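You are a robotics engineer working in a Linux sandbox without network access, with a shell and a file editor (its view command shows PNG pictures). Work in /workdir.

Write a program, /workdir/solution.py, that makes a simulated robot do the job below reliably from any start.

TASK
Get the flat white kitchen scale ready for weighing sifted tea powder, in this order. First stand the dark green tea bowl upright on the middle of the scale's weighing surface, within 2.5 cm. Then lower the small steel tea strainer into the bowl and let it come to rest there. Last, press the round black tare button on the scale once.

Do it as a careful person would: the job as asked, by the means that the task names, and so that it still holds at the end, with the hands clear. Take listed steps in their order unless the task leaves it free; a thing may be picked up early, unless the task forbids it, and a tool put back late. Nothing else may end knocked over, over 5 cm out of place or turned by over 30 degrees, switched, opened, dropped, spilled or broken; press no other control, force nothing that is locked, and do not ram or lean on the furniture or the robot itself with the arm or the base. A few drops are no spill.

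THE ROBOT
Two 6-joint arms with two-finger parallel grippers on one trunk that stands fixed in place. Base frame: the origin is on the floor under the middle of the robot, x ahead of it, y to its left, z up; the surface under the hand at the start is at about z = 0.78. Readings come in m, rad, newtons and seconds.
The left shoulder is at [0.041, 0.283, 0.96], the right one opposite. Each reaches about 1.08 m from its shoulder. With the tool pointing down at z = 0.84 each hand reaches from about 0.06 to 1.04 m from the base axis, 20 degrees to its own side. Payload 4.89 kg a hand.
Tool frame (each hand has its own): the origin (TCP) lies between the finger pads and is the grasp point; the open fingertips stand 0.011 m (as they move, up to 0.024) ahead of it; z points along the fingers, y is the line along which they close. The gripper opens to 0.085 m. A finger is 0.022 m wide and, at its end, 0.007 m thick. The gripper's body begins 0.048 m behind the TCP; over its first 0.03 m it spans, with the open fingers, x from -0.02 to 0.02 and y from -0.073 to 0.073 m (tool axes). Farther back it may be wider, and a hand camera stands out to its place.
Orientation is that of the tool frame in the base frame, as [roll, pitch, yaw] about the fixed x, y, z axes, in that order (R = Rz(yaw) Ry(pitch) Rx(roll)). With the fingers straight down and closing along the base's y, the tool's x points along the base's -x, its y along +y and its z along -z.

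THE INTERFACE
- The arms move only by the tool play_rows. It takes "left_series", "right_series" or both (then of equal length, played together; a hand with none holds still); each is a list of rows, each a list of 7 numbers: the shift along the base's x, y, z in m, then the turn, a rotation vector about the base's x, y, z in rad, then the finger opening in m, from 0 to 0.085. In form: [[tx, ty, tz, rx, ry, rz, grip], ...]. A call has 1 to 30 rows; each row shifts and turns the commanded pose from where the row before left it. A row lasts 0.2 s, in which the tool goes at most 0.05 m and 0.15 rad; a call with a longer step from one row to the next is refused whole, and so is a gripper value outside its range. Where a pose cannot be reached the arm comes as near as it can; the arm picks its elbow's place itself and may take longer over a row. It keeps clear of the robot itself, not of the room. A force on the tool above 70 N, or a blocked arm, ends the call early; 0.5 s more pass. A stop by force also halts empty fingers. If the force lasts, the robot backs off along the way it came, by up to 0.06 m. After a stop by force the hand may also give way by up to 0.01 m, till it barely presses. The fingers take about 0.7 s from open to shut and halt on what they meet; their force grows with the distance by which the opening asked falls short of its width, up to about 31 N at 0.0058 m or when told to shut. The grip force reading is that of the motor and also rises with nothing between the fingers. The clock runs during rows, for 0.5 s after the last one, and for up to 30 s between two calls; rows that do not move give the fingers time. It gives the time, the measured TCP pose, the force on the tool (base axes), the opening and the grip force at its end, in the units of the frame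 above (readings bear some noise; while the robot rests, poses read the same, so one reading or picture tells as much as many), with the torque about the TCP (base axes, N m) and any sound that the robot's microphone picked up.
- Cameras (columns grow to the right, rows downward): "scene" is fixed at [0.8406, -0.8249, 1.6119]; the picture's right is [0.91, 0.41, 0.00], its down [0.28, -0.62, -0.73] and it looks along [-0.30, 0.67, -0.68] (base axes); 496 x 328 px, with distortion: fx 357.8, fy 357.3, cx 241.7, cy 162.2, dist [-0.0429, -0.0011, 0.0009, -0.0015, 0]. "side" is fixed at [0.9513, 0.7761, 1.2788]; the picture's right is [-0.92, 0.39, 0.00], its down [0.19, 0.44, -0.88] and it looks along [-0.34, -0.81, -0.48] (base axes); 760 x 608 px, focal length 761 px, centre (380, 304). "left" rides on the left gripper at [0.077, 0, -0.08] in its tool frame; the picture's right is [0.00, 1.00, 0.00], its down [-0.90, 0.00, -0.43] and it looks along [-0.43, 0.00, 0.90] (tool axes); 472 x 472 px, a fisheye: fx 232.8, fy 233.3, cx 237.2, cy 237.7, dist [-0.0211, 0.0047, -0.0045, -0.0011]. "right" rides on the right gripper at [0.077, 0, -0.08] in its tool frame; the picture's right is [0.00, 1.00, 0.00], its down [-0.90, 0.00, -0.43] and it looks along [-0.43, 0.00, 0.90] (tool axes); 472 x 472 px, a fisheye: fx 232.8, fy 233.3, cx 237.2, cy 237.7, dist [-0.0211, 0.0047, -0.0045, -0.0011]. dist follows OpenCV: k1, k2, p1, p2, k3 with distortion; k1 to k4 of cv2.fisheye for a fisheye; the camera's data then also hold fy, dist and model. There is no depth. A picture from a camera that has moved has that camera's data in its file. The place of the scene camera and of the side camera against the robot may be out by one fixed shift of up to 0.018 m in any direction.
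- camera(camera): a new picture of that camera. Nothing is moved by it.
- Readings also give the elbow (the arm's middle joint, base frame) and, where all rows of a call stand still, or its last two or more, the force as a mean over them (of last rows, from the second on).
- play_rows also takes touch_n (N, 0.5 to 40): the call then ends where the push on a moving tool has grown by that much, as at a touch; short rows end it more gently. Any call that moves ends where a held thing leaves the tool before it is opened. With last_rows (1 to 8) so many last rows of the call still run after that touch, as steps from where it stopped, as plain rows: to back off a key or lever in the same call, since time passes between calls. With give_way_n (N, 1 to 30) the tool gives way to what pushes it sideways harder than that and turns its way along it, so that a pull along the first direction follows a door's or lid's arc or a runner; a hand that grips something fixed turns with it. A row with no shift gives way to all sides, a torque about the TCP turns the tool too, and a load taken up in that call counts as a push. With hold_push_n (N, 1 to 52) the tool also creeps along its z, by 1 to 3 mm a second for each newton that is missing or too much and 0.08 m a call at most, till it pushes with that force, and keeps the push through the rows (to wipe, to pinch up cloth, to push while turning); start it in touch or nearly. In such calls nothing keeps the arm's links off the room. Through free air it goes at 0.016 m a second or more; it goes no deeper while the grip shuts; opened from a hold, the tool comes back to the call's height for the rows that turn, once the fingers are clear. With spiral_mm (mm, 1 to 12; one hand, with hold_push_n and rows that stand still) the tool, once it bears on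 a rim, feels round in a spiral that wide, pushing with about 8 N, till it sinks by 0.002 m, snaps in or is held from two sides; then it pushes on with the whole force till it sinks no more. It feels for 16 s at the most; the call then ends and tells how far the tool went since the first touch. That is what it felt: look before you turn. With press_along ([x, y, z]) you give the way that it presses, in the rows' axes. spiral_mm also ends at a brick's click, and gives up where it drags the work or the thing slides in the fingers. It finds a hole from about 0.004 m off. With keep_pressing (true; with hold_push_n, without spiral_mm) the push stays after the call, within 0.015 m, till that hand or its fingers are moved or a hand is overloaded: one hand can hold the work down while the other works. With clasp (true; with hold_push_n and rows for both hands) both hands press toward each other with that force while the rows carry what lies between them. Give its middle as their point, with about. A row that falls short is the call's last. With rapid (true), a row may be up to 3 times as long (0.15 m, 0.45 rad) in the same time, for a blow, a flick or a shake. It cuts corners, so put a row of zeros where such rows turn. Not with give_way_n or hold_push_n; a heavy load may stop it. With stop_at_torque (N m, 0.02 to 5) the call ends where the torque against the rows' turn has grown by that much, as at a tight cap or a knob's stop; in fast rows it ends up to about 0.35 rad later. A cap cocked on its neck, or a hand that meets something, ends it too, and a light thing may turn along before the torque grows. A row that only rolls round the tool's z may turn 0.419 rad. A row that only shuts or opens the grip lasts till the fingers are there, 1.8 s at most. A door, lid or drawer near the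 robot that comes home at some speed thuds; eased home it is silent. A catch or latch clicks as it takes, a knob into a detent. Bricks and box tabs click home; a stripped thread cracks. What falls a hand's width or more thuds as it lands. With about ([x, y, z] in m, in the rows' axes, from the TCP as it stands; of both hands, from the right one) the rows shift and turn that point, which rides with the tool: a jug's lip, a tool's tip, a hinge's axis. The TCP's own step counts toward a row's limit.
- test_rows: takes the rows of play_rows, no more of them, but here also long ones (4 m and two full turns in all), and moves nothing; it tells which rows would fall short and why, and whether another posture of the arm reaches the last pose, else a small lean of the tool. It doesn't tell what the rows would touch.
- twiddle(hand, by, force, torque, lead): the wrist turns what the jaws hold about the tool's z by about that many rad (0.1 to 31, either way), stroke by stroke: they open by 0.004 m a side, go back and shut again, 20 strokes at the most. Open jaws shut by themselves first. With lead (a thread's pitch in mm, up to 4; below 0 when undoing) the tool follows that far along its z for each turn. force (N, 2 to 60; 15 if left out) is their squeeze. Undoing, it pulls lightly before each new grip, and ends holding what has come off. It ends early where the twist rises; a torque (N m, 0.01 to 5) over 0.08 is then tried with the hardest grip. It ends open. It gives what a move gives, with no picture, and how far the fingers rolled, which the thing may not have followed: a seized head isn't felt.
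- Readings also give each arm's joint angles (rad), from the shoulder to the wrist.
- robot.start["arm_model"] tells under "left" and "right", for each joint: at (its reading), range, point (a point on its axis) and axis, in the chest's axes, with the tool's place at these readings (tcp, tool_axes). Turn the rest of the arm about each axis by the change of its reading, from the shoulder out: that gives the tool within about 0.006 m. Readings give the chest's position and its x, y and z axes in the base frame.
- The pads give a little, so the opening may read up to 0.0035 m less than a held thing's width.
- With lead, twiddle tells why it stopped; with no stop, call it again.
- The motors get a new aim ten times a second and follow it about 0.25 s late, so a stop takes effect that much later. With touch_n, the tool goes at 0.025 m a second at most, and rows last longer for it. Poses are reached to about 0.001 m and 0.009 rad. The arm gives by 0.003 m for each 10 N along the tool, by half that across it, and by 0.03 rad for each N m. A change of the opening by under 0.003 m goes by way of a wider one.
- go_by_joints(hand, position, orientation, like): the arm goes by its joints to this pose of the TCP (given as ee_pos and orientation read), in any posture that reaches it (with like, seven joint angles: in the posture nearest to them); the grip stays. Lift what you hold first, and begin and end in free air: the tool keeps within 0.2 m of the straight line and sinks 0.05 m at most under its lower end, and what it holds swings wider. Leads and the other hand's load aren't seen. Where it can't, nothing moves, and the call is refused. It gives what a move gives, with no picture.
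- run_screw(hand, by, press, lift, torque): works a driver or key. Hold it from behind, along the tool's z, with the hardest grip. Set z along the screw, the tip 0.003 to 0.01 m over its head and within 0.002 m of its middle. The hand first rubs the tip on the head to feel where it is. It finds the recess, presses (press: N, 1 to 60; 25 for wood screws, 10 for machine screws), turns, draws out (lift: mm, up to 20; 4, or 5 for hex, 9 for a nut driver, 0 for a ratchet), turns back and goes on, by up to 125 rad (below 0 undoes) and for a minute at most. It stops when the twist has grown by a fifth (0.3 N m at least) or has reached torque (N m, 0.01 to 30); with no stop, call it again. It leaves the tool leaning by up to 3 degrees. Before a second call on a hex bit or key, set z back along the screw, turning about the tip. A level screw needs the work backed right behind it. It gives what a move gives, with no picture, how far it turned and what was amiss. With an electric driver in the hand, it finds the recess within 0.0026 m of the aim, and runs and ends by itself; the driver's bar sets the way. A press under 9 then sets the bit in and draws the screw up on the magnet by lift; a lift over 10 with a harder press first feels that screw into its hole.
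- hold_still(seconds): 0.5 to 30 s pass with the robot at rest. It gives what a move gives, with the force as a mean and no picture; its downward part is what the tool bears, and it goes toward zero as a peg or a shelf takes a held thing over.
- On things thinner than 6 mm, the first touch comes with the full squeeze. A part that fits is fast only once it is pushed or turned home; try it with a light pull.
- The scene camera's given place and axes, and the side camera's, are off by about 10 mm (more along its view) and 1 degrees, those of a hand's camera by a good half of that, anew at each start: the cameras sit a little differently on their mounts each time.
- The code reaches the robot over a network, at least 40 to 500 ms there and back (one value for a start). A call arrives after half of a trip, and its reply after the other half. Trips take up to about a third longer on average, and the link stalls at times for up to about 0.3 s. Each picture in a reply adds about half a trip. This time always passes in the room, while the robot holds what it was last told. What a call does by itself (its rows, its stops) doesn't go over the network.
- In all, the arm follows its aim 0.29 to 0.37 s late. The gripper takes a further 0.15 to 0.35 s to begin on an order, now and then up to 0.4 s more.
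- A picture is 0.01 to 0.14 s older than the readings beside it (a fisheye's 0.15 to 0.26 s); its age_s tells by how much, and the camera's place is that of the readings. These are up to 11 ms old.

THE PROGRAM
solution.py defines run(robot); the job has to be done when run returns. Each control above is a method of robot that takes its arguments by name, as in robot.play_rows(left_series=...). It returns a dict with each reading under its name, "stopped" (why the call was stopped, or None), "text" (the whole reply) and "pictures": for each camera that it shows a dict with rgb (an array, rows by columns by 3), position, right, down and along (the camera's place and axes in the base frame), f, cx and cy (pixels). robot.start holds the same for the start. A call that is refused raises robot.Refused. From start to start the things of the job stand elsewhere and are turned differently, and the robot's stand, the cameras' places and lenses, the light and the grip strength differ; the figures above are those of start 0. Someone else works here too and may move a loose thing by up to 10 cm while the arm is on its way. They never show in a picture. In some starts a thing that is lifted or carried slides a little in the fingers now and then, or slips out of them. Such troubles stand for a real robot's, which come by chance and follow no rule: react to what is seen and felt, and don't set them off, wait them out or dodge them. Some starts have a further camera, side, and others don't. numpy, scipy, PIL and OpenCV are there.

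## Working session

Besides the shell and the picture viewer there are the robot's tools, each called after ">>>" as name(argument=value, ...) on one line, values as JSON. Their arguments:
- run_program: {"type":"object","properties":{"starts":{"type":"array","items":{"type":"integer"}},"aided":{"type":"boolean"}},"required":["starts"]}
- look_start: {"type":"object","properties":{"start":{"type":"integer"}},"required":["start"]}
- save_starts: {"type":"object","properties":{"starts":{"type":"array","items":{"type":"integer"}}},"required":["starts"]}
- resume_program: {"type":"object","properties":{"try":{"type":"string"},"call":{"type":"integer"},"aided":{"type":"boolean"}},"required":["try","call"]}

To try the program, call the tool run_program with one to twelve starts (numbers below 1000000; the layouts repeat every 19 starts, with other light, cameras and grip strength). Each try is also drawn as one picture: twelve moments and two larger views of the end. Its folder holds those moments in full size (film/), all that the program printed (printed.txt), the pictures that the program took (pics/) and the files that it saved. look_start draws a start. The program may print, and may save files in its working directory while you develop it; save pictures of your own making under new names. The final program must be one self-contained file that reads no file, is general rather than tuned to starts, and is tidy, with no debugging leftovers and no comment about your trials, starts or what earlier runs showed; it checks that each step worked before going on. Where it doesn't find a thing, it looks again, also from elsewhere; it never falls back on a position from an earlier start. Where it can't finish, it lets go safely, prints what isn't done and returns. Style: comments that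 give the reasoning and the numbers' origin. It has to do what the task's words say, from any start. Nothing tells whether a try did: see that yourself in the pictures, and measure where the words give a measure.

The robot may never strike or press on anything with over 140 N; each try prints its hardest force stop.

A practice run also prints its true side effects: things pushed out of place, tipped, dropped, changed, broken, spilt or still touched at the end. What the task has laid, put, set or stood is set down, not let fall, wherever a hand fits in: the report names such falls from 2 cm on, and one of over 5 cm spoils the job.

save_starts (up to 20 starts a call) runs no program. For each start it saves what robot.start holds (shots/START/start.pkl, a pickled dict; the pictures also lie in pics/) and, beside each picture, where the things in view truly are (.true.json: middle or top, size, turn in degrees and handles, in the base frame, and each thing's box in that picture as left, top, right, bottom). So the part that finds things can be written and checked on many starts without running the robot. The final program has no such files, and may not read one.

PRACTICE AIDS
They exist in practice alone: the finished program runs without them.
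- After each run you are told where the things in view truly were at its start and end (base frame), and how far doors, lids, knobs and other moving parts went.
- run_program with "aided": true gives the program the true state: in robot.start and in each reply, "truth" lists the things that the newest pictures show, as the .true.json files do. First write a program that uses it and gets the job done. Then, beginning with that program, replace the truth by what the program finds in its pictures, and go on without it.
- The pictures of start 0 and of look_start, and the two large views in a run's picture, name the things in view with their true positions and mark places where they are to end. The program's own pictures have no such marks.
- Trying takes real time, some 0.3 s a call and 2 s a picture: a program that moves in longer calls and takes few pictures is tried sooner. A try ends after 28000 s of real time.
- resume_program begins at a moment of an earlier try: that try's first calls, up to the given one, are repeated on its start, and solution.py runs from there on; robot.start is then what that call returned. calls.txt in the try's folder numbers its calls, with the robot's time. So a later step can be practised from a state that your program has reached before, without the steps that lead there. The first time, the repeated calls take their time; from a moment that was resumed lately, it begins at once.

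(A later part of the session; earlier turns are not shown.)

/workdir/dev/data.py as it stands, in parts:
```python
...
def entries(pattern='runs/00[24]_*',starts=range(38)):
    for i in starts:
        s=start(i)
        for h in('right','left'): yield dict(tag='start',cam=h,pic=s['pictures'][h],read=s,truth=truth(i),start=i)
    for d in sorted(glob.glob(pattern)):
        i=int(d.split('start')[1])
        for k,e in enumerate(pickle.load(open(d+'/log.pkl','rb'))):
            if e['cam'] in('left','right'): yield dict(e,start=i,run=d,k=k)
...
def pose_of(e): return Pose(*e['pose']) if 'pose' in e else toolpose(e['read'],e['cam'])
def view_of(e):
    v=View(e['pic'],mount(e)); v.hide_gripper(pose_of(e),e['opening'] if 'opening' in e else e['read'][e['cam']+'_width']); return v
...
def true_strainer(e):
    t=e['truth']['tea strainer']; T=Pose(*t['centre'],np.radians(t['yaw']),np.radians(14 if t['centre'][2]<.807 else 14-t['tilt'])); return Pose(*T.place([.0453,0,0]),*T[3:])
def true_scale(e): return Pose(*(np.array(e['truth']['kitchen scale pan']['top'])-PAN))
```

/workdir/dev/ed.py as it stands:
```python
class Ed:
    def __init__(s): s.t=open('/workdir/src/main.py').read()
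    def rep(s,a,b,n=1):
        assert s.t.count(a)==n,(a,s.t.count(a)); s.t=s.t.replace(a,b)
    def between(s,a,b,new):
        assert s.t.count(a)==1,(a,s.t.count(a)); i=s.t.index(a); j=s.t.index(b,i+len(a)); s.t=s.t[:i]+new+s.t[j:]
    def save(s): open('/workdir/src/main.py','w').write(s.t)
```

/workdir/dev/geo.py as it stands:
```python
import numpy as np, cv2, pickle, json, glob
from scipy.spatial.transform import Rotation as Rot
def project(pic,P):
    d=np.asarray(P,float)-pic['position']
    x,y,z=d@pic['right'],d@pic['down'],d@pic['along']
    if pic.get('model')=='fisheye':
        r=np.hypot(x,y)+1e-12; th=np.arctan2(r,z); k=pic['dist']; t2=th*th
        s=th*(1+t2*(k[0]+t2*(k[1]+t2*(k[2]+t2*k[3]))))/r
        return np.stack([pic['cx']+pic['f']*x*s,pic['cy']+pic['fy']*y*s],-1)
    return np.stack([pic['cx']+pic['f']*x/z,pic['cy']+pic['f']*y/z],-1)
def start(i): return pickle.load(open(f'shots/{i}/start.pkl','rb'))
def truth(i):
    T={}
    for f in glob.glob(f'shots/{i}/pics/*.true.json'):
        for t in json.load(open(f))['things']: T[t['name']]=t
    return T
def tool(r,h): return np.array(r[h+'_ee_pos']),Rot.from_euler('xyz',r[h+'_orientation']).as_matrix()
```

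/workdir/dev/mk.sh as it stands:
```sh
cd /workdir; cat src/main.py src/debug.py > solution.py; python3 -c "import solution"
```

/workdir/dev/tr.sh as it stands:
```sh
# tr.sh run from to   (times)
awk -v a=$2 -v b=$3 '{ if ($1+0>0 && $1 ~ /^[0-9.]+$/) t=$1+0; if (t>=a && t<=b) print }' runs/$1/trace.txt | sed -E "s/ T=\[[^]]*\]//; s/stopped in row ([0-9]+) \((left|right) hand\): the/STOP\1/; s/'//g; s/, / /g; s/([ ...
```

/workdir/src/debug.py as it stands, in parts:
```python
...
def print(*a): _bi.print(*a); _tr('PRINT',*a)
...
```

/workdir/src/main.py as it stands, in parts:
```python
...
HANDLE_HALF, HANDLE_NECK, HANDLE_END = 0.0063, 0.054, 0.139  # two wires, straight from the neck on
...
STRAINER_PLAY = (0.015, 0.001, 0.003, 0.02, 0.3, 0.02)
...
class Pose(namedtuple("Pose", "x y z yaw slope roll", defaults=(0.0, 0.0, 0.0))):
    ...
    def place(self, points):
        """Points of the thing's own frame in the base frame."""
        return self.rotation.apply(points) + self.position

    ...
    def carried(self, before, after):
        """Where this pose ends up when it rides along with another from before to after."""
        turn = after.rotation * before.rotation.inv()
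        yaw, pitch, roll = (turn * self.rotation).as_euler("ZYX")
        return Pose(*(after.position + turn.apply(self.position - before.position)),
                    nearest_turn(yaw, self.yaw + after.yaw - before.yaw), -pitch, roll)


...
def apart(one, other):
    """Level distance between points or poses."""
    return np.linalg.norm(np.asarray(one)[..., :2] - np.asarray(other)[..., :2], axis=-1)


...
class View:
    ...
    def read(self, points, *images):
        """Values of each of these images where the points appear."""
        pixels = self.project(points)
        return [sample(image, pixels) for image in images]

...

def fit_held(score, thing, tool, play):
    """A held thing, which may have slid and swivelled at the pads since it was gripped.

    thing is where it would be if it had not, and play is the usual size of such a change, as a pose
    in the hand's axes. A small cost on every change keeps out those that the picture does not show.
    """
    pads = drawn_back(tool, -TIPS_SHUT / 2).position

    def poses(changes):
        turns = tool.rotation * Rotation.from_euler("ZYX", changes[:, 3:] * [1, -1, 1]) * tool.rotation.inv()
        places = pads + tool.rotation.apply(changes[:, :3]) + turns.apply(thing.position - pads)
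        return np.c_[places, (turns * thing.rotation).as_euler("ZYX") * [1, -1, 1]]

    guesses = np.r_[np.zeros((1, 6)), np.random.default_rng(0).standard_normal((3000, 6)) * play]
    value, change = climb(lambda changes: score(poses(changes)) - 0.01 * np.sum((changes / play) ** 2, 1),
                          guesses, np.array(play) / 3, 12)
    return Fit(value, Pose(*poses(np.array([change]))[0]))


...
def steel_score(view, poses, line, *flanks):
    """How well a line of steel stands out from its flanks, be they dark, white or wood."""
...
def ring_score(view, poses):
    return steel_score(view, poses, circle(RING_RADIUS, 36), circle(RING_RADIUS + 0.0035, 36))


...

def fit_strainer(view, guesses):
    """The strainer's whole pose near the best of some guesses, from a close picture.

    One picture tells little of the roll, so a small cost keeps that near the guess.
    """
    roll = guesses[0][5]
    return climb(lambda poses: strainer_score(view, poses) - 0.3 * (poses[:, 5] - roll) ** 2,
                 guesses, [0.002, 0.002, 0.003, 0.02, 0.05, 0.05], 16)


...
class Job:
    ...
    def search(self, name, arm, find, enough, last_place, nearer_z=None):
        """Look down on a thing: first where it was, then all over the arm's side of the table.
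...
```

View /workdir/dev/v.png

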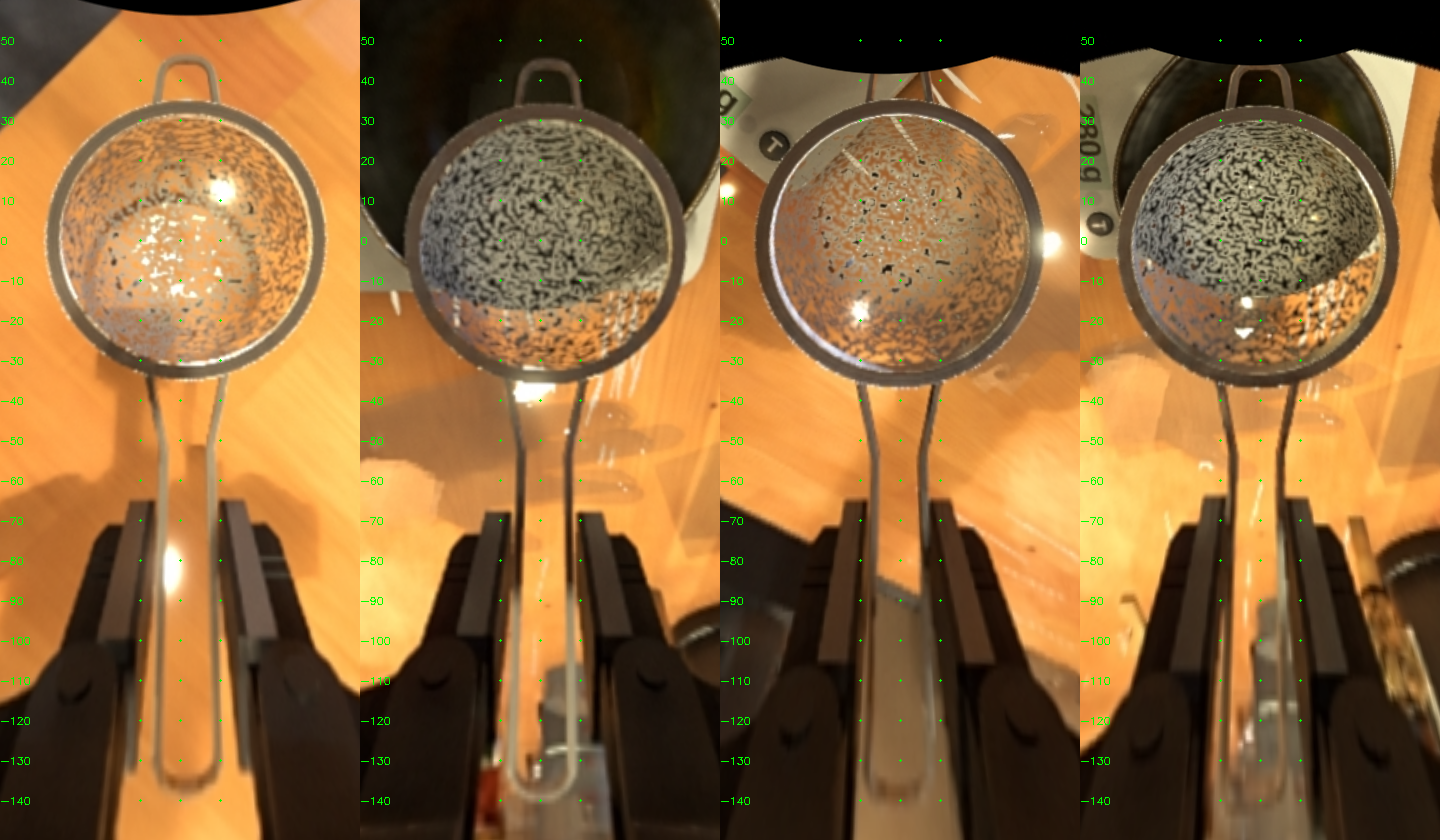

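```bash
cd /workdir && python3 - <<'E'
import sys; sys.path.insert(0,'dev')
from ed import Ed
e=Ed()
e.rep('''# two wires, straight from the neck on
''','''# two wires, straight from the neck on
HANDLE_ROOT = (-0.037, 0.0089, 0.0)  # where the left wire comes clear of the ring
''')
e.between('''def strainer_score(view, poses):''','''def fit_strainer(''','''def wire_scores(view, poses, start, end):
    """Scores of a stretch of the handle's left wire and of its mirror image."""
    wire, across = np.linspace(start, end, 16), np.array([0, 0.004, 0])
    return [steel_score(view, poses, line, line + across, line - across) for line in (wire, wire * [1, -1, 1])]


def strainer_score(view, poses):
    """The weakest part counts most: a dish has no handle, and a scratch is only one wire."""
    parts = [ring_score(view, poses),
             *wire_scores(view, poses, (-HANDLE_NECK, HANDLE_HALF, 0), (HANDLE_HALF - HANDLE_END, HANDLE_HALF, 0))]
    end, along = np.linspace([-HANDLE_END, -0.002, 0], [-HANDLE_END, 0.002, 0], 3), np.array([0.004, 0, 0])
    return (0.25 * parts[0] + 0.25 * np.mean(parts, 0) + 0.45 * np.min(parts, 0)
            + 0.05 * steel_score(view, poses, end, end + along, end - along))


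def held_strainer_score(view, poses):
    """The fingers hide most of the handle. Its first stretch tells the ring from the bowl's rim."""
    wires = wire_scores(view, poses, HANDLE_ROOT, (-HANDLE_NECK, HANDLE_HALF, 0))
    return 0.75 * ring_score(view, poses) + 0.25 * np.mean(wires, 0)


''')
e.rep('fit_held(partial(ring_score, view)','fit_held(partial(held_strainer_score, view)')
e.save()
E
cat > dev/t_held2.py <<'E'
from data import *
from multiprocessing import Pool
cv2.setNumThreads(1)
def P(line):
    a=re.search(r'\[([^\]]*\|[^\]]*)\]',line).group(1).replace('|',' ').split(); a=list(map(float,a)); return Pose(*a[:3],*np.radians(a[3:]))
E=[]
for d in sorted(sum((glob.glob(a) for a in sys.argv[1:]),[])):
    if not os.path.exists(d+'/log.pkl'): continue
    L=pickle.load(open(d+'/log.pkl','rb')); lines=open(d+'/trace.txt').read().split('\n'); S=[];g=None
    for i,l in enumerate(lines):
        if 'fit_strainer' in l: S.append(P(l))
        if ' r set_grip' in l and 'w=0.01' in l and len(S)>1: g=(S[-2],P(l))
        if l.startswith('   look') and 'right' in l and 'fit_held' in lines[i+1]:
            k=int(l.split()[1]); e=L[k]
            if e['opening']>.015 and 'tea strainer' in e['truth']: E.append(dict(e,g=g,run=d,k=k))
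def job(i):
    e=E[i]; v=view_of(e); tool=pose_of(e); t=e['truth']['tea strainer']; a=e['g'][0].carried(e['g'][1],tool)
    T=Pose(*t['handles'][0],np.radians(t['yaw']),np.radians(min(14,14.5-t['tilt']+(3 if t['tilt']<5 else 0)))); T=Pose(*T.place([.087,0,0]),*T[3:])
    out=[]
    for sc in(ring_score,held_strainer_score):
        F=fit_held(partial(sc,v),a,tool,STRAINER_PLAY); out+=[F.score,1000*apart(F.pose,T),1000*(F.pose.z-T.z),np.degrees(F.pose.slope-T.slope)]
    return out
R=np.array(Pool().map(job,range(len(E)))); np.set_printoptions(suppress=True,precision=2,linewidth=150)
print(len(R),'\nmean',R.mean(0),'\nstd',R.std(0),'\nmin',R.min(0),'\nmax',R.max(0))
for e,r in zip(E,R):
    if max(r[1],r[5])>7 or max(abs(r[3]),abs(r[7]))>7: print(e['run'][5:],e['k'],r)
E
python3 dev/t_held2.py 'runs/00[78]*' 'runs/01*'
```

```text
149 
mean [ 0.98  2.36  1.63  0.23  0.97  2.14  0.62 -0.31] 
std [0.04 3.16 4.36 3.18 0.05 1.2  2.52 2.62] 
min [ 0.73  0.07 -9.99 -8.51  0.74  0.19 -9.8  -7.59] 
max [ 1.   31.14 23.15 17.47  1.    9.22 13.26 10.18]
007_start4 21 [ 0.96  2.71 -3.45 -4.78  0.91  4.39 -9.8  -7.59]
007_start8 28 [ 0.96  3.19  6.36  4.15  0.96  5.09 10.02  7.32]
008_start13 15 [ 0.97  6.44 -9.99 -8.51  0.87  2.1   0.99 -0.36]
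008_start16 18 [ 0.99  7.22 23.15 10.5   0.94  1.12  4.38  0.11]
010_start13 39 [ 0.96  9.2  13.94  7.62  0.75  9.22 13.26  7.14]
010_start13 40 [ 0.98  6.41 19.59  8.89  0.87  2.52  2.7  -0.67]
014_start7 24 [ 0.91  3.65  2.61  5.94  0.94  2.45  4.86 10.18]
014_start7 25 [0.97 3.96 1.45 9.05 0.97 4.62 2.92 9.4 ]
014_start7 26 [0.9  3.17 2.08 8.22 0.93 4.13 2.3  8.43]
015_start6 28 [ 0.99  6.37 15.47  7.5   0.95  1.9  -0.18 -3.96]
015_start6 29 [ 0.97 21.7  16.82 12.03  0.93  3.5   1.69 -1.77]
015_start6 30 [ 0.97 31.14 20.42 17.47  0.94  3.88  1.27 -3.39]
```

```bash
cd /workdir && bash dev/mk.sh && cp src/main.py src/main_016.py
```

```text
(no output)
```

>>> run_program(starts=[100,101,102,103,104,105,106,107,108,109,110,111])

```text
start 100: the program ran to its end; ended at 104 s after 65 calls; force stops 0; side effects: none; picture: runs/016_start100/film.png
truly, at the start (base frame, m): tea bowl middle [0.821, 0.384, 0.81], turned 57.0 degrees; kitchen scale pan top [0.698, -0.03, 0.798], turned -90.0 degrees; tea strainer middle [0.475, -0.387, 0.804], turned 106.0 degrees; kitchen scale tare button middle [0.594, -0.085, 0.799], slid to -0.0 (shut 0.0, open 0.002); plastic cup middle [0.632, 0.279, 0.926], turned -90.0 degrees; plastic cup middle [0.632, 0.279, 0.921], turned -90.0 degrees; plastic cup middle [0.632, 0.279, 0.916], turned -90.0 degrees; plastic cup middle [0.632, 0.279, 0.911], turned -90.0 degrees; plastic cup middle [0.632, 0.279, 0.906], turned -90.0 degrees; plastic cup middle [0.632, 0.279, 0.901], turned -90.0 degrees; plastic cup middle [0.632, 0.279, 0.896], turned -90.0 degrees; plastic cup middle [0.632, 0.279, 0.891], turned -90.0 degrees; plastic cup middle [0.632, 0.279, 0.886], turned -90.0 degrees; plastic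 cup middle [0.632, 0.279, 0.881], turned -90.0 degrees; plastic cup middle [0.632, 0.279, 0.876], turned -90.0 degrees; plastic cup middle [0.632, 0.279, 0.872], turned -90.0 degrees
truly, at the end (base frame, m): tea bowl middle [0.703, -0.032, 0.828], turned 39.0 degrees; kitchen scale pan top [0.698, -0.03, 0.798], turned -90.0 degrees; tea strainer middle [0.707, -0.074, 0.855], turned 91.0 degrees; kitchen scale tare button middle [0.594, -0.085, 0.799], slid to -0.0 (shut 0.0, open 0.002); plastic cup middle [0.632, 0.279, 0.926], turned -90.0 degrees; plastic cup middle [0.632, 0.279, 0.921], turned -90.0 degrees; plastic cup middle [0.632, 0.279, 0.916], turned -90.0 degrees; plastic cup middle [0.632, 0.279, 0.911], turned -90.0 degrees; plastic cup middle [0.632, 0.279, 0.906], turned -90.0 degrees; plastic cup middle [0.632, 0.279, 0.901], turned -90.0 degrees; plastic cup middle [0.632, 0.279, 0.896], turned -90.0 degrees; plastic cup middle [0.632, 0.279, 0.891], turned -90.0 degrees; plastic cup middle [0.632, 0.279, 0.886], turned -90.0 degrees; plastic cup middle [0.632, 0.279, 0.881], turned -90.0 degrees; plastic cup middle [0.632, 0.279, 0.876], turned -90.0 degrees; plastic cup middle [0.632, 0.279, 0.872], turned -90.0 degrees
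truly, parts that move: kitchen scale tare button slides from 0 (shut) to 2 (open) mm: -0 at the start, -0 to -0 on the way, -0 at the end
Done: the bowl stands 6 mm from the middle of the scale, the strainer rests in it, and tare is pressed.

start 101: the program ran to its end; ended at 123 s after 65 calls; force stops 0; side effects: none; picture: runs/016_start101/film.png
truly, at the start (base frame, m): tea bowl middle [0.839, 0.378, 0.81], turned -47.0 degrees; kitchen scale pan top [0.698, -0.03, 0.798], turned -90.0 degrees; tea strainer middle [0.384, -0.201, 0.804], turned -167.0 degrees; kitchen scale tare button middle [0.594, -0.085, 0.799], slid to -0.0 (shut 0.0, open 0.002); plastic cup middle [0.632, 0.279, 0.926], turned -90.0 degrees; plastic cup middle [0.632, 0.279, 0.921], turned -90.0 degrees; plastic cup middle [0.632, 0.279, 0.916], turned -90.0 degrees; plastic cup middle [0.632, 0.279, 0.911], turned -90.0 degrees; plastic cup middle [0.632, 0.279, 0.906], turned -90.0 degrees; plastic cup middle [0.632, 0.279, 0.901], turned -90.0 degrees; plastic cup middle [0.632, 0.279, 0.896], turned -90.0 degrees; plastic cup middle [0.632, 0.279, 0.891], turned -90.0 degrees; plastic cup middle [0.632, 0.279, 0.886], turned -90.0 degrees; plastic cup middle [0.632, 0.279, 0.881], turned -90.0 degrees; plastic cup middle [0.632, 0.279, 0.876], turned -90.0 degrees; plastic cup middle [0.632, 0.279, 0.872], turned -90.0 degrees
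truly, at the end (base frame, m): tea bowl middle [0.701, -0.028, 0.828], turned -48.0 degrees; kitchen scale pan top [0.698, -0.03, 0.798], turned -90.0 degrees; tea strainer middle [0.7, -0.07, 0.855], turned 90.0 degrees; kitchen scale tare button middle [0.594, -0.085, 0.799], slid to -0.0 (shut 0.0, open 0.002); plastic cup middle [0.632, 0.279, 0.926], turned -90.0 degrees; plastic cup middle [0.632, 0.279, 0.921], turned -90.0 degrees; plastic cup middle [0.632, 0.279, 0.916], turned -90.0 degrees; plastic cup middle [0.632, 0.279, 0.911], turned -90.0 degrees; plastic cup middle [0.632, 0.279, 0.906], turned -90.0 degrees; plastic cup middle [0.632, 0.279, 0.901], turned -90.0 degrees; plastic cup middle [0.632, 0.279, 0.896], turned -90.0 degrees; plastic cup middle [0.632, 0.279, 0.891], turned -90.0 degrees; plastic cup middle [0.632, 0.279, 0.886], turned -90.0 degrees; plastic cup middle [0.632, 0.279, 0.881], turned -90.0 degrees; plastic cup middle [0.632, 0.279, 0.876], turned -90.0 degrees; plastic cup middle [0.632, 0.279, 0.872], turned -90.0 degrees
truly, parts that move: kitchen scale tare button slides from 0 (shut) to 2 (open) mm: -0 at the start, -0 to -0 on the way, -0 at the end
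Done: the bowl stands 1 mm from the middle of the scale, the strainer rests in it, and tare is pressed.

start 102: the program ran to its end; ended at 111 s after 73 calls; force stops 0; side effects: none; picture: runs/016_start102/film.png
truly, at the start (base frame, m): tea bowl middle [0.872, 0.401, 0.81], turned -149.0 degrees; kitchen scale pan top [0.698, 0.02, 0.798], turned -90.0 degrees; tea strainer middle [0.384, -0.401, 0.804], turned -136.0 degrees; kitchen scale tare button middle [0.594, -0.035, 0.799], slid to -0.0 (shut 0.0, open 0.002); plastic cup middle [0.632, 0.329, 0.926], turned -90.0 degrees; plastic cup middle [0.632, 0.329, 0.921], turned -90.0 degrees; plastic cup middle [0.632, 0.329, 0.916], turned -90.0 degrees; plastic cup middle [0.632, 0.329, 0.911], turned -90.0 degrees; plastic cup middle [0.632, 0.329, 0.906], turned -90.0 degrees; plastic cup middle [0.632, 0.329, 0.901], turned -90.0 degrees; plastic cup middle [0.632, 0.329, 0.896], turned -90.0 degrees; plastic cup middle [0.632, 0.329, 0.891], turned -90.0 degrees; plastic cup middle [0.632, 0.329, 0.886], turned -90.0 degrees; plastic cup middle [0.632, 0.329, 0.881], turned -90.0 degrees; plastic cup middle [0.632, 0.329, 0.876], turned -90.0 degrees; plastic cup middle [0.632, 0.329, 0.872], turned -90.0 degrees
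truly, at the end (base frame, m): tea bowl middle [0.702, 0.017, 0.828], turned -166.0 degrees; kitchen scale pan top [0.698, 0.02, 0.798], turned -90.0 degrees; tea strainer middle [0.701, -0.024, 0.854], turned 90.0 degrees; kitchen scale tare button middle [0.594, -0.035, 0.799], slid to -0.0 (shut 0.0, open 0.002); plastic cup middle [0.632, 0.329, 0.926], turned -90.0 degrees; plastic cup middle [0.632, 0.329, 0.921], turned -90.0 degrees; plastic cup middle [0.632, 0.329, 0.916], turned -90.0 degrees; plastic cup middle [0.632, 0.329, 0.911], turned -90.0 degrees; plastic cup middle [0.632, 0.329, 0.906], turned -90.0 degrees; plastic cup middle [0.632, 0.329, 0.901], turned -90.0 degrees; plastic cup middle [0.632, 0.329, 0.896], turned -90.0 degrees; plastic cup middle [0.632, 0.329, 0.891], turned -90.0 degrees; plastic cup middle [0.632, 0.329, 0.886], turned -90.0 degrees; plastic cup middle [0.632, 0.329, 0.881], turned -90.0 degrees; plastic cup middle [0.632, 0.329, 0.876], turned -90.0 degrees; plastic cup middle [0.632, 0.329, 0.872], turned -90.0 degrees
truly, parts that move: kitchen scale tare button slides from 0 (shut) to 2 (open) mm: -0 at the start, -0 to -0 on the way, -0 at the end
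Trying the strainer again: it is no longer where it was.
Done: the bowl stands 2 mm from the middle of the scale, the strainer rests in it, and tare is pressed.

start 103: the program ran to its end; ended at 109 s after 65 calls; force stops 0; side effects: none; picture: runs/016_start103/film.png
truly, at the start (base frame, m): tea bowl middle [0.829, 0.348, 0.81], turned 136.0 degrees; kitchen scale pan top [0.748, -0.03, 0.798], turned -90.0 degrees; tea strainer middle [0.352, -0.298, 0.804], turned -134.0 degrees; kitchen scale tare button middle [0.644, -0.085, 0.799], slid to -0.0 (shut 0.0, open 0.002); plastic cup middle [0.682, 0.279, 0.926], turned -90.0 degrees; plastic cup middle [0.682, 0.279, 0.921], turned -90.0 degrees; plastic cup middle [0.682, 0.279, 0.916], turned -90.0 degrees; plastic cup middle [0.682, 0.279, 0.911], turned -90.0 degrees; plastic cup middle [0.682, 0.279, 0.906], turned -90.0 degrees; plastic cup middle [0.682, 0.279, 0.901], turned -90.0 degrees; plastic cup middle [0.682, 0.279, 0.896], turned -90.0 degrees; plastic cup middle [0.682, 0.279, 0.891], turned -90.0 degrees; plastic cup middle [0.682, 0.279, 0.886], turned -90.0 degrees; plastic cup middle [0.682, 0.279, 0.881], turned -90.0 degrees; plastic cup middle [0.682, 0.279, 0.876], turned -90.0 degrees; plastic cup middle [0.682, 0.279, 0.872], turned -90.0 degrees
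truly, at the end (base frame, m): tea bowl middle [0.748, -0.032, 0.828], turned 94.0 degrees; kitchen scale pan top [0.748, -0.03, 0.798], turned -90.0 degrees; tea strainer middle [0.751, -0.073, 0.855], turned 90.0 degrees; kitchen scale tare button middle [0.644, -0.085, 0.799], slid to -0.0 (shut 0.0, open 0.002); plastic cup middle [0.682, 0.279, 0.926], turned -90.0 degrees; plastic cup middle [0.682, 0.279, 0.921], turned -90.0 degrees; plastic cup middle [0.682, 0.279, 0.916], turned -90.0 degrees; plastic cup middle [0.682, 0.279, 0.911], turned -90.0 degrees; plastic cup middle [0.682, 0.279, 0.906], turned -90.0 degrees; plastic cup middle [0.682, 0.279, 0.901], turned -90.0 degrees; plastic cup middle [0.682, 0.279, 0.896], turned -90.0 degrees; plastic cup middle [0.682, 0.279, 0.891], turned -90.0 degrees; plastic cup middle [0.682, 0.279, 0.886], turned -90.0 degrees; plastic cup middle [0.682, 0.279, 0.881], turned -90.0 degrees; plastic cup middle [0.682, 0.279, 0.876], turned -90.0 degrees; plastic cup middle [0.682, 0.279, 0.872], turned -90.0 degrees
truly, parts that move: kitchen scale tare button slides from 0 (shut) to 2 (open) mm: -0 at the start, -0 to -0 on the way, -0 at the end
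Done: the bowl stands 2 mm from the middle of the scale, the strainer rests in it, and tare is pressed.

start 104: the program ran to its end; ended at 132 s after 65 calls; force stops 0; side effects: none; picture: runs/016_start104/film.png
truly, at the start (base frame, m): tea bowl middle [0.81, 0.348, 0.81], turned -136.0 degrees; kitchen scale pan top [0.698, -0.03, 0.798], turned -90.0 degrees; tea strainer middle [0.354, -0.451, 0.804], turned -129.0 degrees; kitchen scale tare button middle [0.594, -0.085, 0.799], slid to -0.0 (shut 0.0, open 0.002); plastic cup middle [0.632, 0.279, 0.926], turned -90.0 degrees; plastic cup middle [0.632, 0.279, 0.921], turned -90.0 degrees; plastic cup middle [0.632, 0.279, 0.916], turned -90.0 degrees; plastic cup middle [0.632, 0.279, 0.911], turned -90.0 degrees; plastic cup middle [0.632, 0.279, 0.906], turned -90.0 degrees; plastic cup middle [0.632, 0.279, 0.901], turned -90.0 degrees; plastic cup middle [0.632, 0.279, 0.896], turned -90.0 degrees; plastic cup middle [0.632, 0.279, 0.891], turned -90.0 degrees; plastic cup middle [0.632, 0.279, 0.886], turned -90.0 degrees; plastic cup middle [0.632, 0.279, 0.881], turned -90.0 degrees; plastic cup middle [0.632, 0.279, 0.876], turned -90.0 degrees; plastic cup middle [0.632, 0.279, 0.872], turned -90.0 degrees
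truly, at the end (base frame, m): tea bowl middle [0.699, -0.028, 0.828], turned -164.0 degrees; kitchen scale pan top [0.698, -0.03, 0.798], turned -90.0 degrees; tea strainer middle [0.697, -0.069, 0.854], turned 91.0 degrees; kitchen scale tare button middle [0.594, -0.085, 0.799], slid to -0.0 (shut 0.0, open 0.002); plastic cup middle [0.632, 0.279, 0.926], turned -90.0 degrees; plastic cup middle [0.632, 0.279, 0.921], turned -90.0 degrees; plastic cup middle [0.632, 0.279, 0.916], turned -90.0 degrees; plastic cup middle [0.632, 0.279, 0.911], turned -90.0 degrees; plastic cup middle [0.632, 0.279, 0.906], turned -90.0 degrees; plastic cup middle [0.632, 0.279, 0.901], turned -90.0 degrees; plastic cup middle [0.632, 0.279, 0.896], turned -90.0 degrees; plastic cup middle [0.632, 0.279, 0.891], turned -90.0 degrees; plastic cup middle [0.632, 0.279, 0.886], turned -90.0 degrees; plastic cup middle [0.632, 0.279, 0.881], turned -90.0 degrees; plastic cup middle [0.632, 0.279, 0.876], turned -90.0 degrees; plastic cup middle [0.632, 0.279, 0.872], turned -90.0 degrees
truly, parts that move: kitchen scale tare button slides from 0 (shut) to 2 (open) mm: -0 at the start, -0 to -0 on the way, -0 at the end
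Done: the bowl stands 2 mm from the middle of the scale, the strainer rests in it, and tare is pressed.

start 105: the program ran to its end; ended at 131 s after 65 calls; force stops 0; side effects: none; picture: runs/016_start105/film.png
truly, at the start (base frame, m): tea bowl middle [0.888, 0.442, 0.81], turned 1.0 degrees; kitchen scale pan top [0.698, 0.02, 0.798], turned -90.0 degrees; tea strainer middle [0.317, -0.124, 0.804], turned 170.0 degrees; kitchen scale tare button middle [0.594, -0.035, 0.799], slid to -0.0 (shut 0.0, open 0.002); plastic cup middle [0.632, 0.329, 0.926], turned -90.0 degrees; plastic cup middle [0.632, 0.329, 0.921], turned -90.0 degrees; plastic cup middle [0.632, 0.329, 0.916], turned -90.0 degrees; plastic cup middle [0.632, 0.329, 0.911], turned -90.0 degrees; plastic cup middle [0.632, 0.329, 0.906], turned -90.0 degrees; plastic cup middle [0.632, 0.329, 0.901], turned -90.0 degrees; plastic cup middle [0.632, 0.329, 0.896], turned -90.0 degrees; plastic cup middle [0.632, 0.329, 0.891], turned -90.0 degrees; plastic cup middle [0.632, 0.329, 0.886], turned -90.0 degrees; plastic cup middle [0.632, 0.329, 0.881], turned -90.0 degrees; plastic cup middle [0.632, 0.329, 0.876], turned -90.0 degrees; plastic cup middle [0.632, 0.329, 0.872], turned -90.0 degrees
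truly, at the end (base frame, m): tea bowl middle [0.697, 0.024, 0.828], turned -11.0 degrees; kitchen scale pan top [0.698, 0.02, 0.798], turned -90.0 degrees; tea strainer middle [0.699, -0.019, 0.855], turned 90.0 degrees; kitchen scale tare button middle [0.594, -0.035, 0.799], slid to -0.0 (shut 0.0, open 0.002); plastic cup middle [0.632, 0.329, 0.926], turned -90.0 degrees; plastic cup middle [0.632, 0.329, 0.921], turned -90.0 degrees; plastic cup middle [0.632, 0.329, 0.916], turned -90.0 degrees; plastic cup middle [0.632, 0.329, 0.911], turned -90.0 degrees; plastic cup middle [0.632, 0.329, 0.906], turned -90.0 degrees; plastic cup middle [0.632, 0.329, 0.901], turned -90.0 degrees; plastic cup middle [0.632, 0.329, 0.896], turned -90.0 degrees; plastic cup middle [0.632, 0.329, 0.891], turned -90.0 degrees; plastic cup middle [0.632, 0.329, 0.886], turned -90.0 degrees; plastic cup middle [0.632, 0.329, 0.881], turned -90.0 degrees; plastic cup middle [0.632, 0.329, 0.876], turned -90.0 degrees; plastic cup middle [0.632, 0.329, 0.872], turned -90.0 degrees
truly, parts that move: kitchen scale tare button slides from 0 (shut) to 2 (open) mm: -0 at the start, -0 to -0 on the way, -0 at the end
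Done: the bowl stands 3 mm from the middle of the scale, the strainer rests in it, and tare is pressed.

start 106: the program ran to its end; ended at 126 s after 83 calls; force stops 0; side effects: none; picture: runs/016_start106/film.png
truly, at the start (base frame, m): tea bowl middle [0.865, 0.402, 0.81], turned 90.0 degrees; kitchen scale pan top [0.698, -0.03, 0.798], turned -90.0 degrees; tea strainer middle [0.297, -0.356, 0.803], turned -2.0 degrees; kitchen scale tare button middle [0.594, -0.085, 0.799], slid to -0.0 (shut 0.0, open 0.002); plastic cup middle [0.632, 0.279, 0.926], turned -90.0 degrees; plastic cup middle [0.632, 0.279, 0.921], turned -90.0 degrees; plastic cup middle [0.632, 0.279, 0.916], turned -90.0 degrees; plastic cup middle [0.632, 0.279, 0.911], turned -90.0 degrees; plastic cup middle [0.632, 0.279, 0.906], turned -90.0 degrees; plastic cup middle [0.632, 0.279, 0.901], turned -90.0 degrees; plastic cup middle [0.632, 0.279, 0.896], turned -90.0 degrees; plastic cup middle [0.632, 0.279, 0.891], turned -90.0 degrees; plastic cup middle [0.632, 0.279, 0.886], turned -90.0 degrees; plastic cup middle [0.632, 0.279, 0.881], turned -90.0 degrees; plastic cup middle [0.632, 0.279, 0.876], turned -90.0 degrees; plastic cup middle [0.632, 0.279, 0.872], turned -90.0 degrees
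truly, at the end (base frame, m): tea bowl middle [0.7, -0.033, 0.828], turned 70.0 degrees; kitchen scale pan top [0.698, -0.03, 0.798], turned -90.0 degrees; tea strainer middle [0.7, -0.069, 0.859], turned 93.0 degrees; kitchen scale tare button middle [0.594, -0.085, 0.799], slid to -0.0 (shut 0.0, open 0.002); plastic cup middle [0.632, 0.279, 0.926], turned -90.0 degrees; plastic cup middle [0.632, 0.279, 0.921], turned -90.0 degrees; plastic cup middle [0.632, 0.279, 0.916], turned -90.0 degrees; plastic cup middle [0.632, 0.279, 0.911], turned -90.0 degrees; plastic cup middle [0.632, 0.279, 0.906], turned -90.0 degrees; plastic cup middle [0.632, 0.279, 0.901], turned -90.0 degrees; plastic cup middle [0.632, 0.279, 0.896], turned -90.0 degrees; plastic cup middle [0.632, 0.279, 0.891], turned -90.0 degrees; plastic cup middle [0.632, 0.279, 0.886], turned -90.0 degrees; plastic cup middle [0.632, 0.279, 0.881], turned -90.0 degrees; plastic cup middle [0.632, 0.279, 0.876], turned -90.0 degrees; plastic cup middle [0.632, 0.279, 0.872], turned -90.0 degrees
truly, parts that move: kitchen scale tare button slides from 0 (shut) to 2 (open) mm: -0 at the start, -0 to -0 on the way, -0 at the end
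Trying the bowl again: it is no longer where it was.
Done: the bowl stands 5 mm from the middle of the scale, the strainer rests in it, and tare is pressed.

start 107: the program ran to its end; ended at 101 s after 65 calls; force stops 0; side effects: none; picture: runs/016_start107/film.png
truly, at the start (base frame, m): tea bowl middle [0.868, 0.341, 0.81], turned -153.0 degrees; kitchen scale pan top [0.698, -0.03, 0.798], turned -90.0 degrees; tea strainer middle [0.308, -0.195, 0.804], turned -177.0 degrees; kitchen scale tare button middle [0.594, -0.085, 0.799], slid to -0.0 (shut 0.0, open 0.002); plastic cup middle [0.632, 0.279, 0.926], turned -90.0 degrees; plastic cup middle [0.632, 0.279, 0.921], turned -90.0 degrees; plastic cup middle [0.632, 0.279, 0.916], turned -90.0 degrees; plastic cup middle [0.632, 0.279, 0.911], turned -90.0 degrees; plastic cup middle [0.632, 0.279, 0.906], turned -90.0 degrees; plastic cup middle [0.632, 0.279, 0.901], turned -90.0 degrees; plastic cup middle [0.632, 0.279, 0.896], turned -90.0 degrees; plastic cup middle [0.632, 0.279, 0.891], turned -90.0 degrees; plastic cup middle [0.632, 0.279, 0.886], turned -90.0 degrees; plastic cup middle [0.632, 0.279, 0.881], turned -90.0 degrees; plastic cup middle [0.632, 0.279, 0.876], turned -90.0 degrees; plastic cup middle [0.632, 0.279, 0.872], turned -90.0 degrees
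truly, at the end (base frame, m): tea bowl middle [0.699, -0.033, 0.828], turned -168.0 degrees; kitchen scale pan top [0.698, -0.03, 0.798], turned -90.0 degrees; tea strainer middle [0.701, -0.073, 0.854], turned 88.0 degrees; kitchen scale tare button middle [0.594, -0.085, 0.799], slid to -0.0 (shut 0.0, open 0.002); plastic cup middle [0.632, 0.279, 0.926], turned -90.0 degrees; plastic cup middle [0.632, 0.279, 0.921], turned -90.0 degrees; plastic cup middle [0.632, 0.279, 0.916], turned -90.0 degrees; plastic cup middle [0.632, 0.279, 0.911], turned -90.0 degrees; plastic cup middle [0.632, 0.279, 0.906], turned -90.0 degrees; plastic cup middle [0.632, 0.279, 0.901], turned -90.0 degrees; plastic cup middle [0.632, 0.279, 0.896], turned -90.0 degrees; plastic cup middle [0.632, 0.279, 0.891], turned -90.0 degrees; plastic cup middle [0.632, 0.279, 0.886], turned -90.0 degrees; plastic cup middle [0.632, 0.279, 0.881], turned -90.0 degrees; plastic cup middle [0.632, 0.279, 0.876], turned -90.0 degrees; plastic cup middle [0.632, 0.279, 0.872], turned -90.0 degrees
truly, parts that move: kitchen scale tare button slides from 0 (shut) to 2 (open) mm: -0 at the start, -0 to -0 on the way, -0 at the end
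Done: the bowl stands 3 mm from the middle of the scale, the strainer rests in it, and tare is pressed.

start 108: the program ran to its end; ended at 122 s after 68 calls; force stops 0; side effects: none; picture: runs/016_start108/film.png
truly, at the start (base frame, m): tea bowl middle [0.876, 0.269, 0.81], turned 79.0 degrees; kitchen scale pan top [0.698, -0.08, 0.798], turned -90.0 degrees; tea strainer middle [0.291, -0.449, 0.804], turned -111.0 degrees; kitchen scale tare button middle [0.594, -0.135, 0.799], slid to -0.0 (shut 0.0, open 0.002); plastic cup middle [0.632, 0.229, 0.926], turned -90.0 degrees; plastic cup middle [0.632, 0.229, 0.921], turned -90.0 degrees; plastic cup middle [0.632, 0.229, 0.916], turned -90.0 degrees; plastic cup middle [0.632, 0.229, 0.911], turned -90.0 degrees; plastic cup middle [0.632, 0.229, 0.906], turned -90.0 degrees; plastic cup middle [0.632, 0.229, 0.901], turned -90.0 degrees; plastic cup middle [0.632, 0.229, 0.896], turned -90.0 degrees; plastic cup middle [0.632, 0.229, 0.891], turned -90.0 degrees; plastic cup middle [0.632, 0.229, 0.886], turned -90.0 degrees; plastic cup middle [0.632, 0.229, 0.881], turned -90.0 degrees; plastic cup middle [0.632, 0.229, 0.876], turned -90.0 degrees; plastic cup middle [0.632, 0.229, 0.872], turned -90.0 degrees
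truly, at the end (base frame, m): tea bowl middle [0.699, -0.081, 0.828], turned 79.0 degrees; kitchen scale pan top [0.698, -0.08, 0.798], turned -90.0 degrees; tea strainer middle [0.7, -0.123, 0.855], turned 92.0 degrees; kitchen scale tare button middle [0.594, -0.135, 0.799], slid to -0.0 (shut 0.0, open 0.002); plastic cup middle [0.632, 0.229, 0.926], turned -90.0 degrees; plastic cup middle [0.632, 0.229, 0.921], turned -90.0 degrees; plastic cup middle [0.632, 0.229, 0.916], turned -90.0 degrees; plastic cup middle [0.632, 0.229, 0.911], turned -90.0 degrees; plastic cup middle [0.632, 0.229, 0.906], turned -90.0 degrees; plastic cup middle [0.632, 0.229, 0.901], turned -90.0 degrees; plastic cup middle [0.632, 0.229, 0.896], turned -90.0 degrees; plastic cup middle [0.632, 0.229, 0.891], turned -90.0 degrees; plastic cup middle [0.632, 0.229, 0.886], turned -90.0 degrees; plastic cup middle [0.632, 0.229, 0.881], turned -90.0 degrees; plastic cup middle [0.632, 0.229, 0.876], turned -90.0 degrees; plastic cup middle [0.632, 0.229, 0.872], turned -90.0 degrees
truly, parts that move: kitchen scale tare button slides from 0 (shut) to 2 (open) mm: -0 at the start, -0 to -0 on the way, -0 at the end
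Done: the bowl stands 2 mm from the middle of the scale, the strainer rests in it, and tare is pressed.

start 109: the program ran to its end; ended at 118 s after 73 calls; force stops 0; side effects: none; picture: runs/016_start109/film.png
truly, at the start (base frame, m): tea bowl middle [0.831, 0.239, 0.81], turned -22.0 degrees; kitchen scale pan top [0.698, -0.13, 0.798], turned -90.0 degrees; tea strainer middle [0.423, -0.227, 0.804], turned -176.0 degrees; kitchen scale tare button middle [0.594, -0.185, 0.799], slid to -0.0 (shut 0.0, open 0.002); plastic cup middle [0.632, 0.179, 0.926], turned -90.0 degrees; plastic cup middle [0.632, 0.179, 0.921], turned -90.0 degrees; plastic cup middle [0.632, 0.179, 0.916], turned -90.0 degrees; plastic cup middle [0.632, 0.179, 0.911], turned -90.0 degrees; plastic cup middle [0.632, 0.179, 0.906], turned -90.0 degrees; plastic cup middle [0.632, 0.179, 0.901], turned -90.0 degrees; plastic cup middle [0.632, 0.179, 0.896], turned -90.0 degrees; plastic cup middle [0.632, 0.179, 0.891], turned -90.0 degrees; plastic cup middle [0.632, 0.179, 0.886], turned -90.0 degrees; plastic cup middle [0.632, 0.179, 0.881], turned -90.0 degrees; plastic cup middle [0.632, 0.179, 0.876], turned -90.0 degrees; plastic cup middle [0.632, 0.179, 0.872], turned -90.0 degrees
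truly, at the end (base frame, m): tea bowl middle [0.698, -0.132, 0.828], turned 53.0 degrees; kitchen scale pan top [0.698, -0.13, 0.798], turned -90.0 degrees; tea strainer middle [0.699, -0.174, 0.855], turned 88.0 degrees; kitchen scale tare button middle [0.594, -0.185, 0.799], slid to -0.0 (shut 0.0, open 0.002); plastic cup middle [0.632, 0.179, 0.926], turned -90.0 degrees; plastic cup middle [0.632, 0.179, 0.921], turned -90.0 degrees; plastic cup middle [0.632, 0.179, 0.916], turned -90.0 degrees; plastic cup middle [0.632, 0.179, 0.911], turned -90.0 degrees; plastic cup middle [0.632, 0.179, 0.906], turned -90.0 degrees; plastic cup middle [0.632, 0.179, 0.901], turned -90.0 degrees; plastic cup middle [0.632, 0.179, 0.896], turned -90.0 degrees; plastic cup middle [0.632, 0.179, 0.891], turned -90.0 degrees; plastic cup middle [0.632, 0.179, 0.886], turned -90.0 degrees; plastic cup middle [0.632, 0.179, 0.881], turned -90.0 degrees; plastic cup middle [0.632, 0.179, 0.876], turned -90.0 degrees; plastic cup middle [0.632, 0.179, 0.872], turned -90.0 degrees
truly, parts that move: kitchen scale tare button slides from 0 (shut) to 2 (open) mm: -0 at the start, -0 to -0 on the way, -0 at the end
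Trying the bowl again: it is no longer where it was.
Done: the bowl stands 2 mm from the middle of the scale, the strainer rests in it, and tare is pressed.

start 110: the program ran to its end; ended at 168 s after 101 calls; force stops 0; side effects: none; picture: runs/016_start110/film.png
truly, at the start (base frame, m): tea bowl middle [0.911, 0.324, 0.81], turned -96.0 degrees; kitchen scale pan top [0.748, -0.03, 0.798], turned -90.0 degrees; tea strainer middle [0.372, -0.418, 0.804], turned -145.0 degrees; kitchen scale tare button middle [0.644, -0.085, 0.799], slid to -0.0 (shut 0.0, open 0.002); plastic cup middle [0.682, 0.279, 0.926], turned -90.0 degrees; plastic cup middle [0.682, 0.279, 0.921], turned -90.0 degrees; plastic cup middle [0.682, 0.279, 0.916], turned -90.0 degrees; plastic cup middle [0.682, 0.279, 0.911], turned -90.0 degrees; plastic cup middle [0.682, 0.279, 0.906], turned -90.0 degrees; plastic cup middle [0.682, 0.279, 0.901], turned -90.0 degrees; plastic cup middle [0.682, 0.279, 0.896], turned -90.0 degrees; plastic cup middle [0.682, 0.279, 0.891], turned -90.0 degrees; plastic glove middle [0.709, -0.282, 0.782], its own corners [[0.602, -0.222, 0.78], [0.59, -0.365, 0.78], [0.726, -0.405, 0.796], [0.814, -0.217, 0.79]], 100% lying open; plastic glove middle [0.716, -0.291, 0.78], its own corners [[0.588, -0.24, 0.78], [0.604, -0.385, 0.78], [0.748, -0.42, 0.781], [0.862, -0.246, 0.78]], 100% lying open; plastic cup middle [0.682, 0.279, 0.886], turned -90.0 degrees; plastic cup middle [0.682, 0.279, 0.881], turned -90.0 degrees
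truly, at the end (base frame, m): tea bowl middle [0.75, -0.03, 0.828], turned -109.0 degrees; kitchen scale pan top [0.748, -0.03, 0.798], turned -90.0 degrees; tea strainer middle [0.748, -0.085, 0.859], turned 89.0 degrees; kitchen scale tare button middle [0.644, -0.085, 0.799], slid to -0.0 (shut 0.0, open 0.002); plastic cup middle [0.682, 0.279, 0.926], turned -90.0 degrees; plastic cup middle [0.682, 0.279, 0.921], turned -90.0 degrees; plastic cup middle [0.682, 0.279, 0.916], turned -90.0 degrees; plastic cup middle [0.682, 0.279, 0.911], turned -90.0 degrees; plastic cup middle [0.682, 0.279, 0.906], turned -90.0 degrees; plastic cup middle [0.682, 0.279, 0.901], turned -90.0 degrees; plastic cup middle [0.682, 0.279, 0.896], turned -90.0 degrees; plastic cup middle [0.682, 0.279, 0.891], turned -90.0 degrees; plastic cup middle [0.682, 0.279, 0.886], turned -90.0 degrees; plastic cup middle [0.682, 0.279, 0.881], turned -90.0 degrees; plastic cup middle [0.682, 0.279, 0.876], turned -90.0 degrees; plastic cup middle [0.682, 0.279, 0.872], turned -90.0 degrees
truly, parts that move: kitchen scale tare button slides from 0 (shut) to 2 (open) mm: -0 at the start, -0 to -0 on the way, -0 at the end
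Trying the bowl again: it is no longer where it was.
Trying the strainer again: it slipped out of the fingers.
Done: the bowl stands 2 mm from the middle of the scale, the strainer rests in it, and tare is pressed.

start 111: the program ran to its end; ended at 111 s after 68 calls; force stops 0; side effects: none; picture: runs/016_start111/film.png
truly, at the start (base frame, m): tea bowl middle [0.851, 0.302, 0.81], turned -67.0 degrees; kitchen scale pan top [0.698, -0.08, 0.798], turned -90.0 degrees; tea strainer middle [0.422, -0.362, 0.804], turned 44.0 degrees; kitchen scale tare button middle [0.594, -0.135, 0.799], slid to -0.0 (shut 0.0, open 0.002); plastic cup middle [0.632, 0.229, 0.926], turned -90.0 degrees; plastic cup middle [0.632, 0.229, 0.921], turned -90.0 degrees; plastic cup middle [0.632, 0.229, 0.916], turned -90.0 degrees; plastic cup middle [0.632, 0.229, 0.911], turned -90.0 degrees; plastic cup middle [0.632, 0.229, 0.906], turned -90.0 degrees; plastic cup middle [0.632, 0.229, 0.901], turned -90.0 degrees; plastic cup middle [0.632, 0.229, 0.896], turned -90.0 degrees; plastic cup middle [0.632, 0.229, 0.891], turned -90.0 degrees; plastic cup middle [0.632, 0.229, 0.886], turned -90.0 degrees; plastic cup middle [0.632, 0.229, 0.881], turned -90.0 degrees; plastic cup middle [0.632, 0.229, 0.876], turned -90.0 degrees; plastic cup middle [0.632, 0.229, 0.872], turned -90.0 degrees
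truly, at the end (base frame, m): tea bowl middle [0.7, -0.079, 0.828], turned -84.0 degrees; kitchen scale pan top [0.698, -0.08, 0.798], turned -90.0 degrees; tea strainer middle [0.7, -0.124, 0.856], turned 91.0 degrees; kitchen scale tare button middle [0.594, -0.135, 0.799], slid to -0.0 (shut 0.0, open 0.002); plastic cup middle [0.632, 0.229, 0.926], turned -90.0 degrees; plastic cup middle [0.632, 0.229, 0.921], turned -90.0 degrees; plastic cup middle [0.632, 0.229, 0.916], turned -90.0 degrees; plastic cup middle [0.632, 0.229, 0.911], turned -90.0 degrees; plastic cup middle [0.632, 0.229, 0.906], turned -90.0 degrees; plastic cup middle [0.632, 0.229, 0.901], turned -90.0 degrees; plastic cup middle [0.632, 0.229, 0.896], turned -90.0 degrees; plastic cup middle [0.632, 0.229, 0.891], turned -90.0 degrees; plastic cup middle [0.632, 0.229, 0.886], turned -90.0 degrees; plastic cup middle [0.632, 0.229, 0.881], turned -90.0 degrees; plastic cup middle [0.632, 0.229, 0.876], turned -90.0 degrees; plastic cup middle [0.632, 0.229, 0.872], turned -90.0 degrees
truly, parts that move: kitchen scale tare button slides from 0 (shut) to 2 (open) mm: -0 at the start, -0 to -0 on the way, -0 at the end
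Done: the bowl stands 2 mm from the middle of the scale, the strainer rests in it, and tare is pressed.
```

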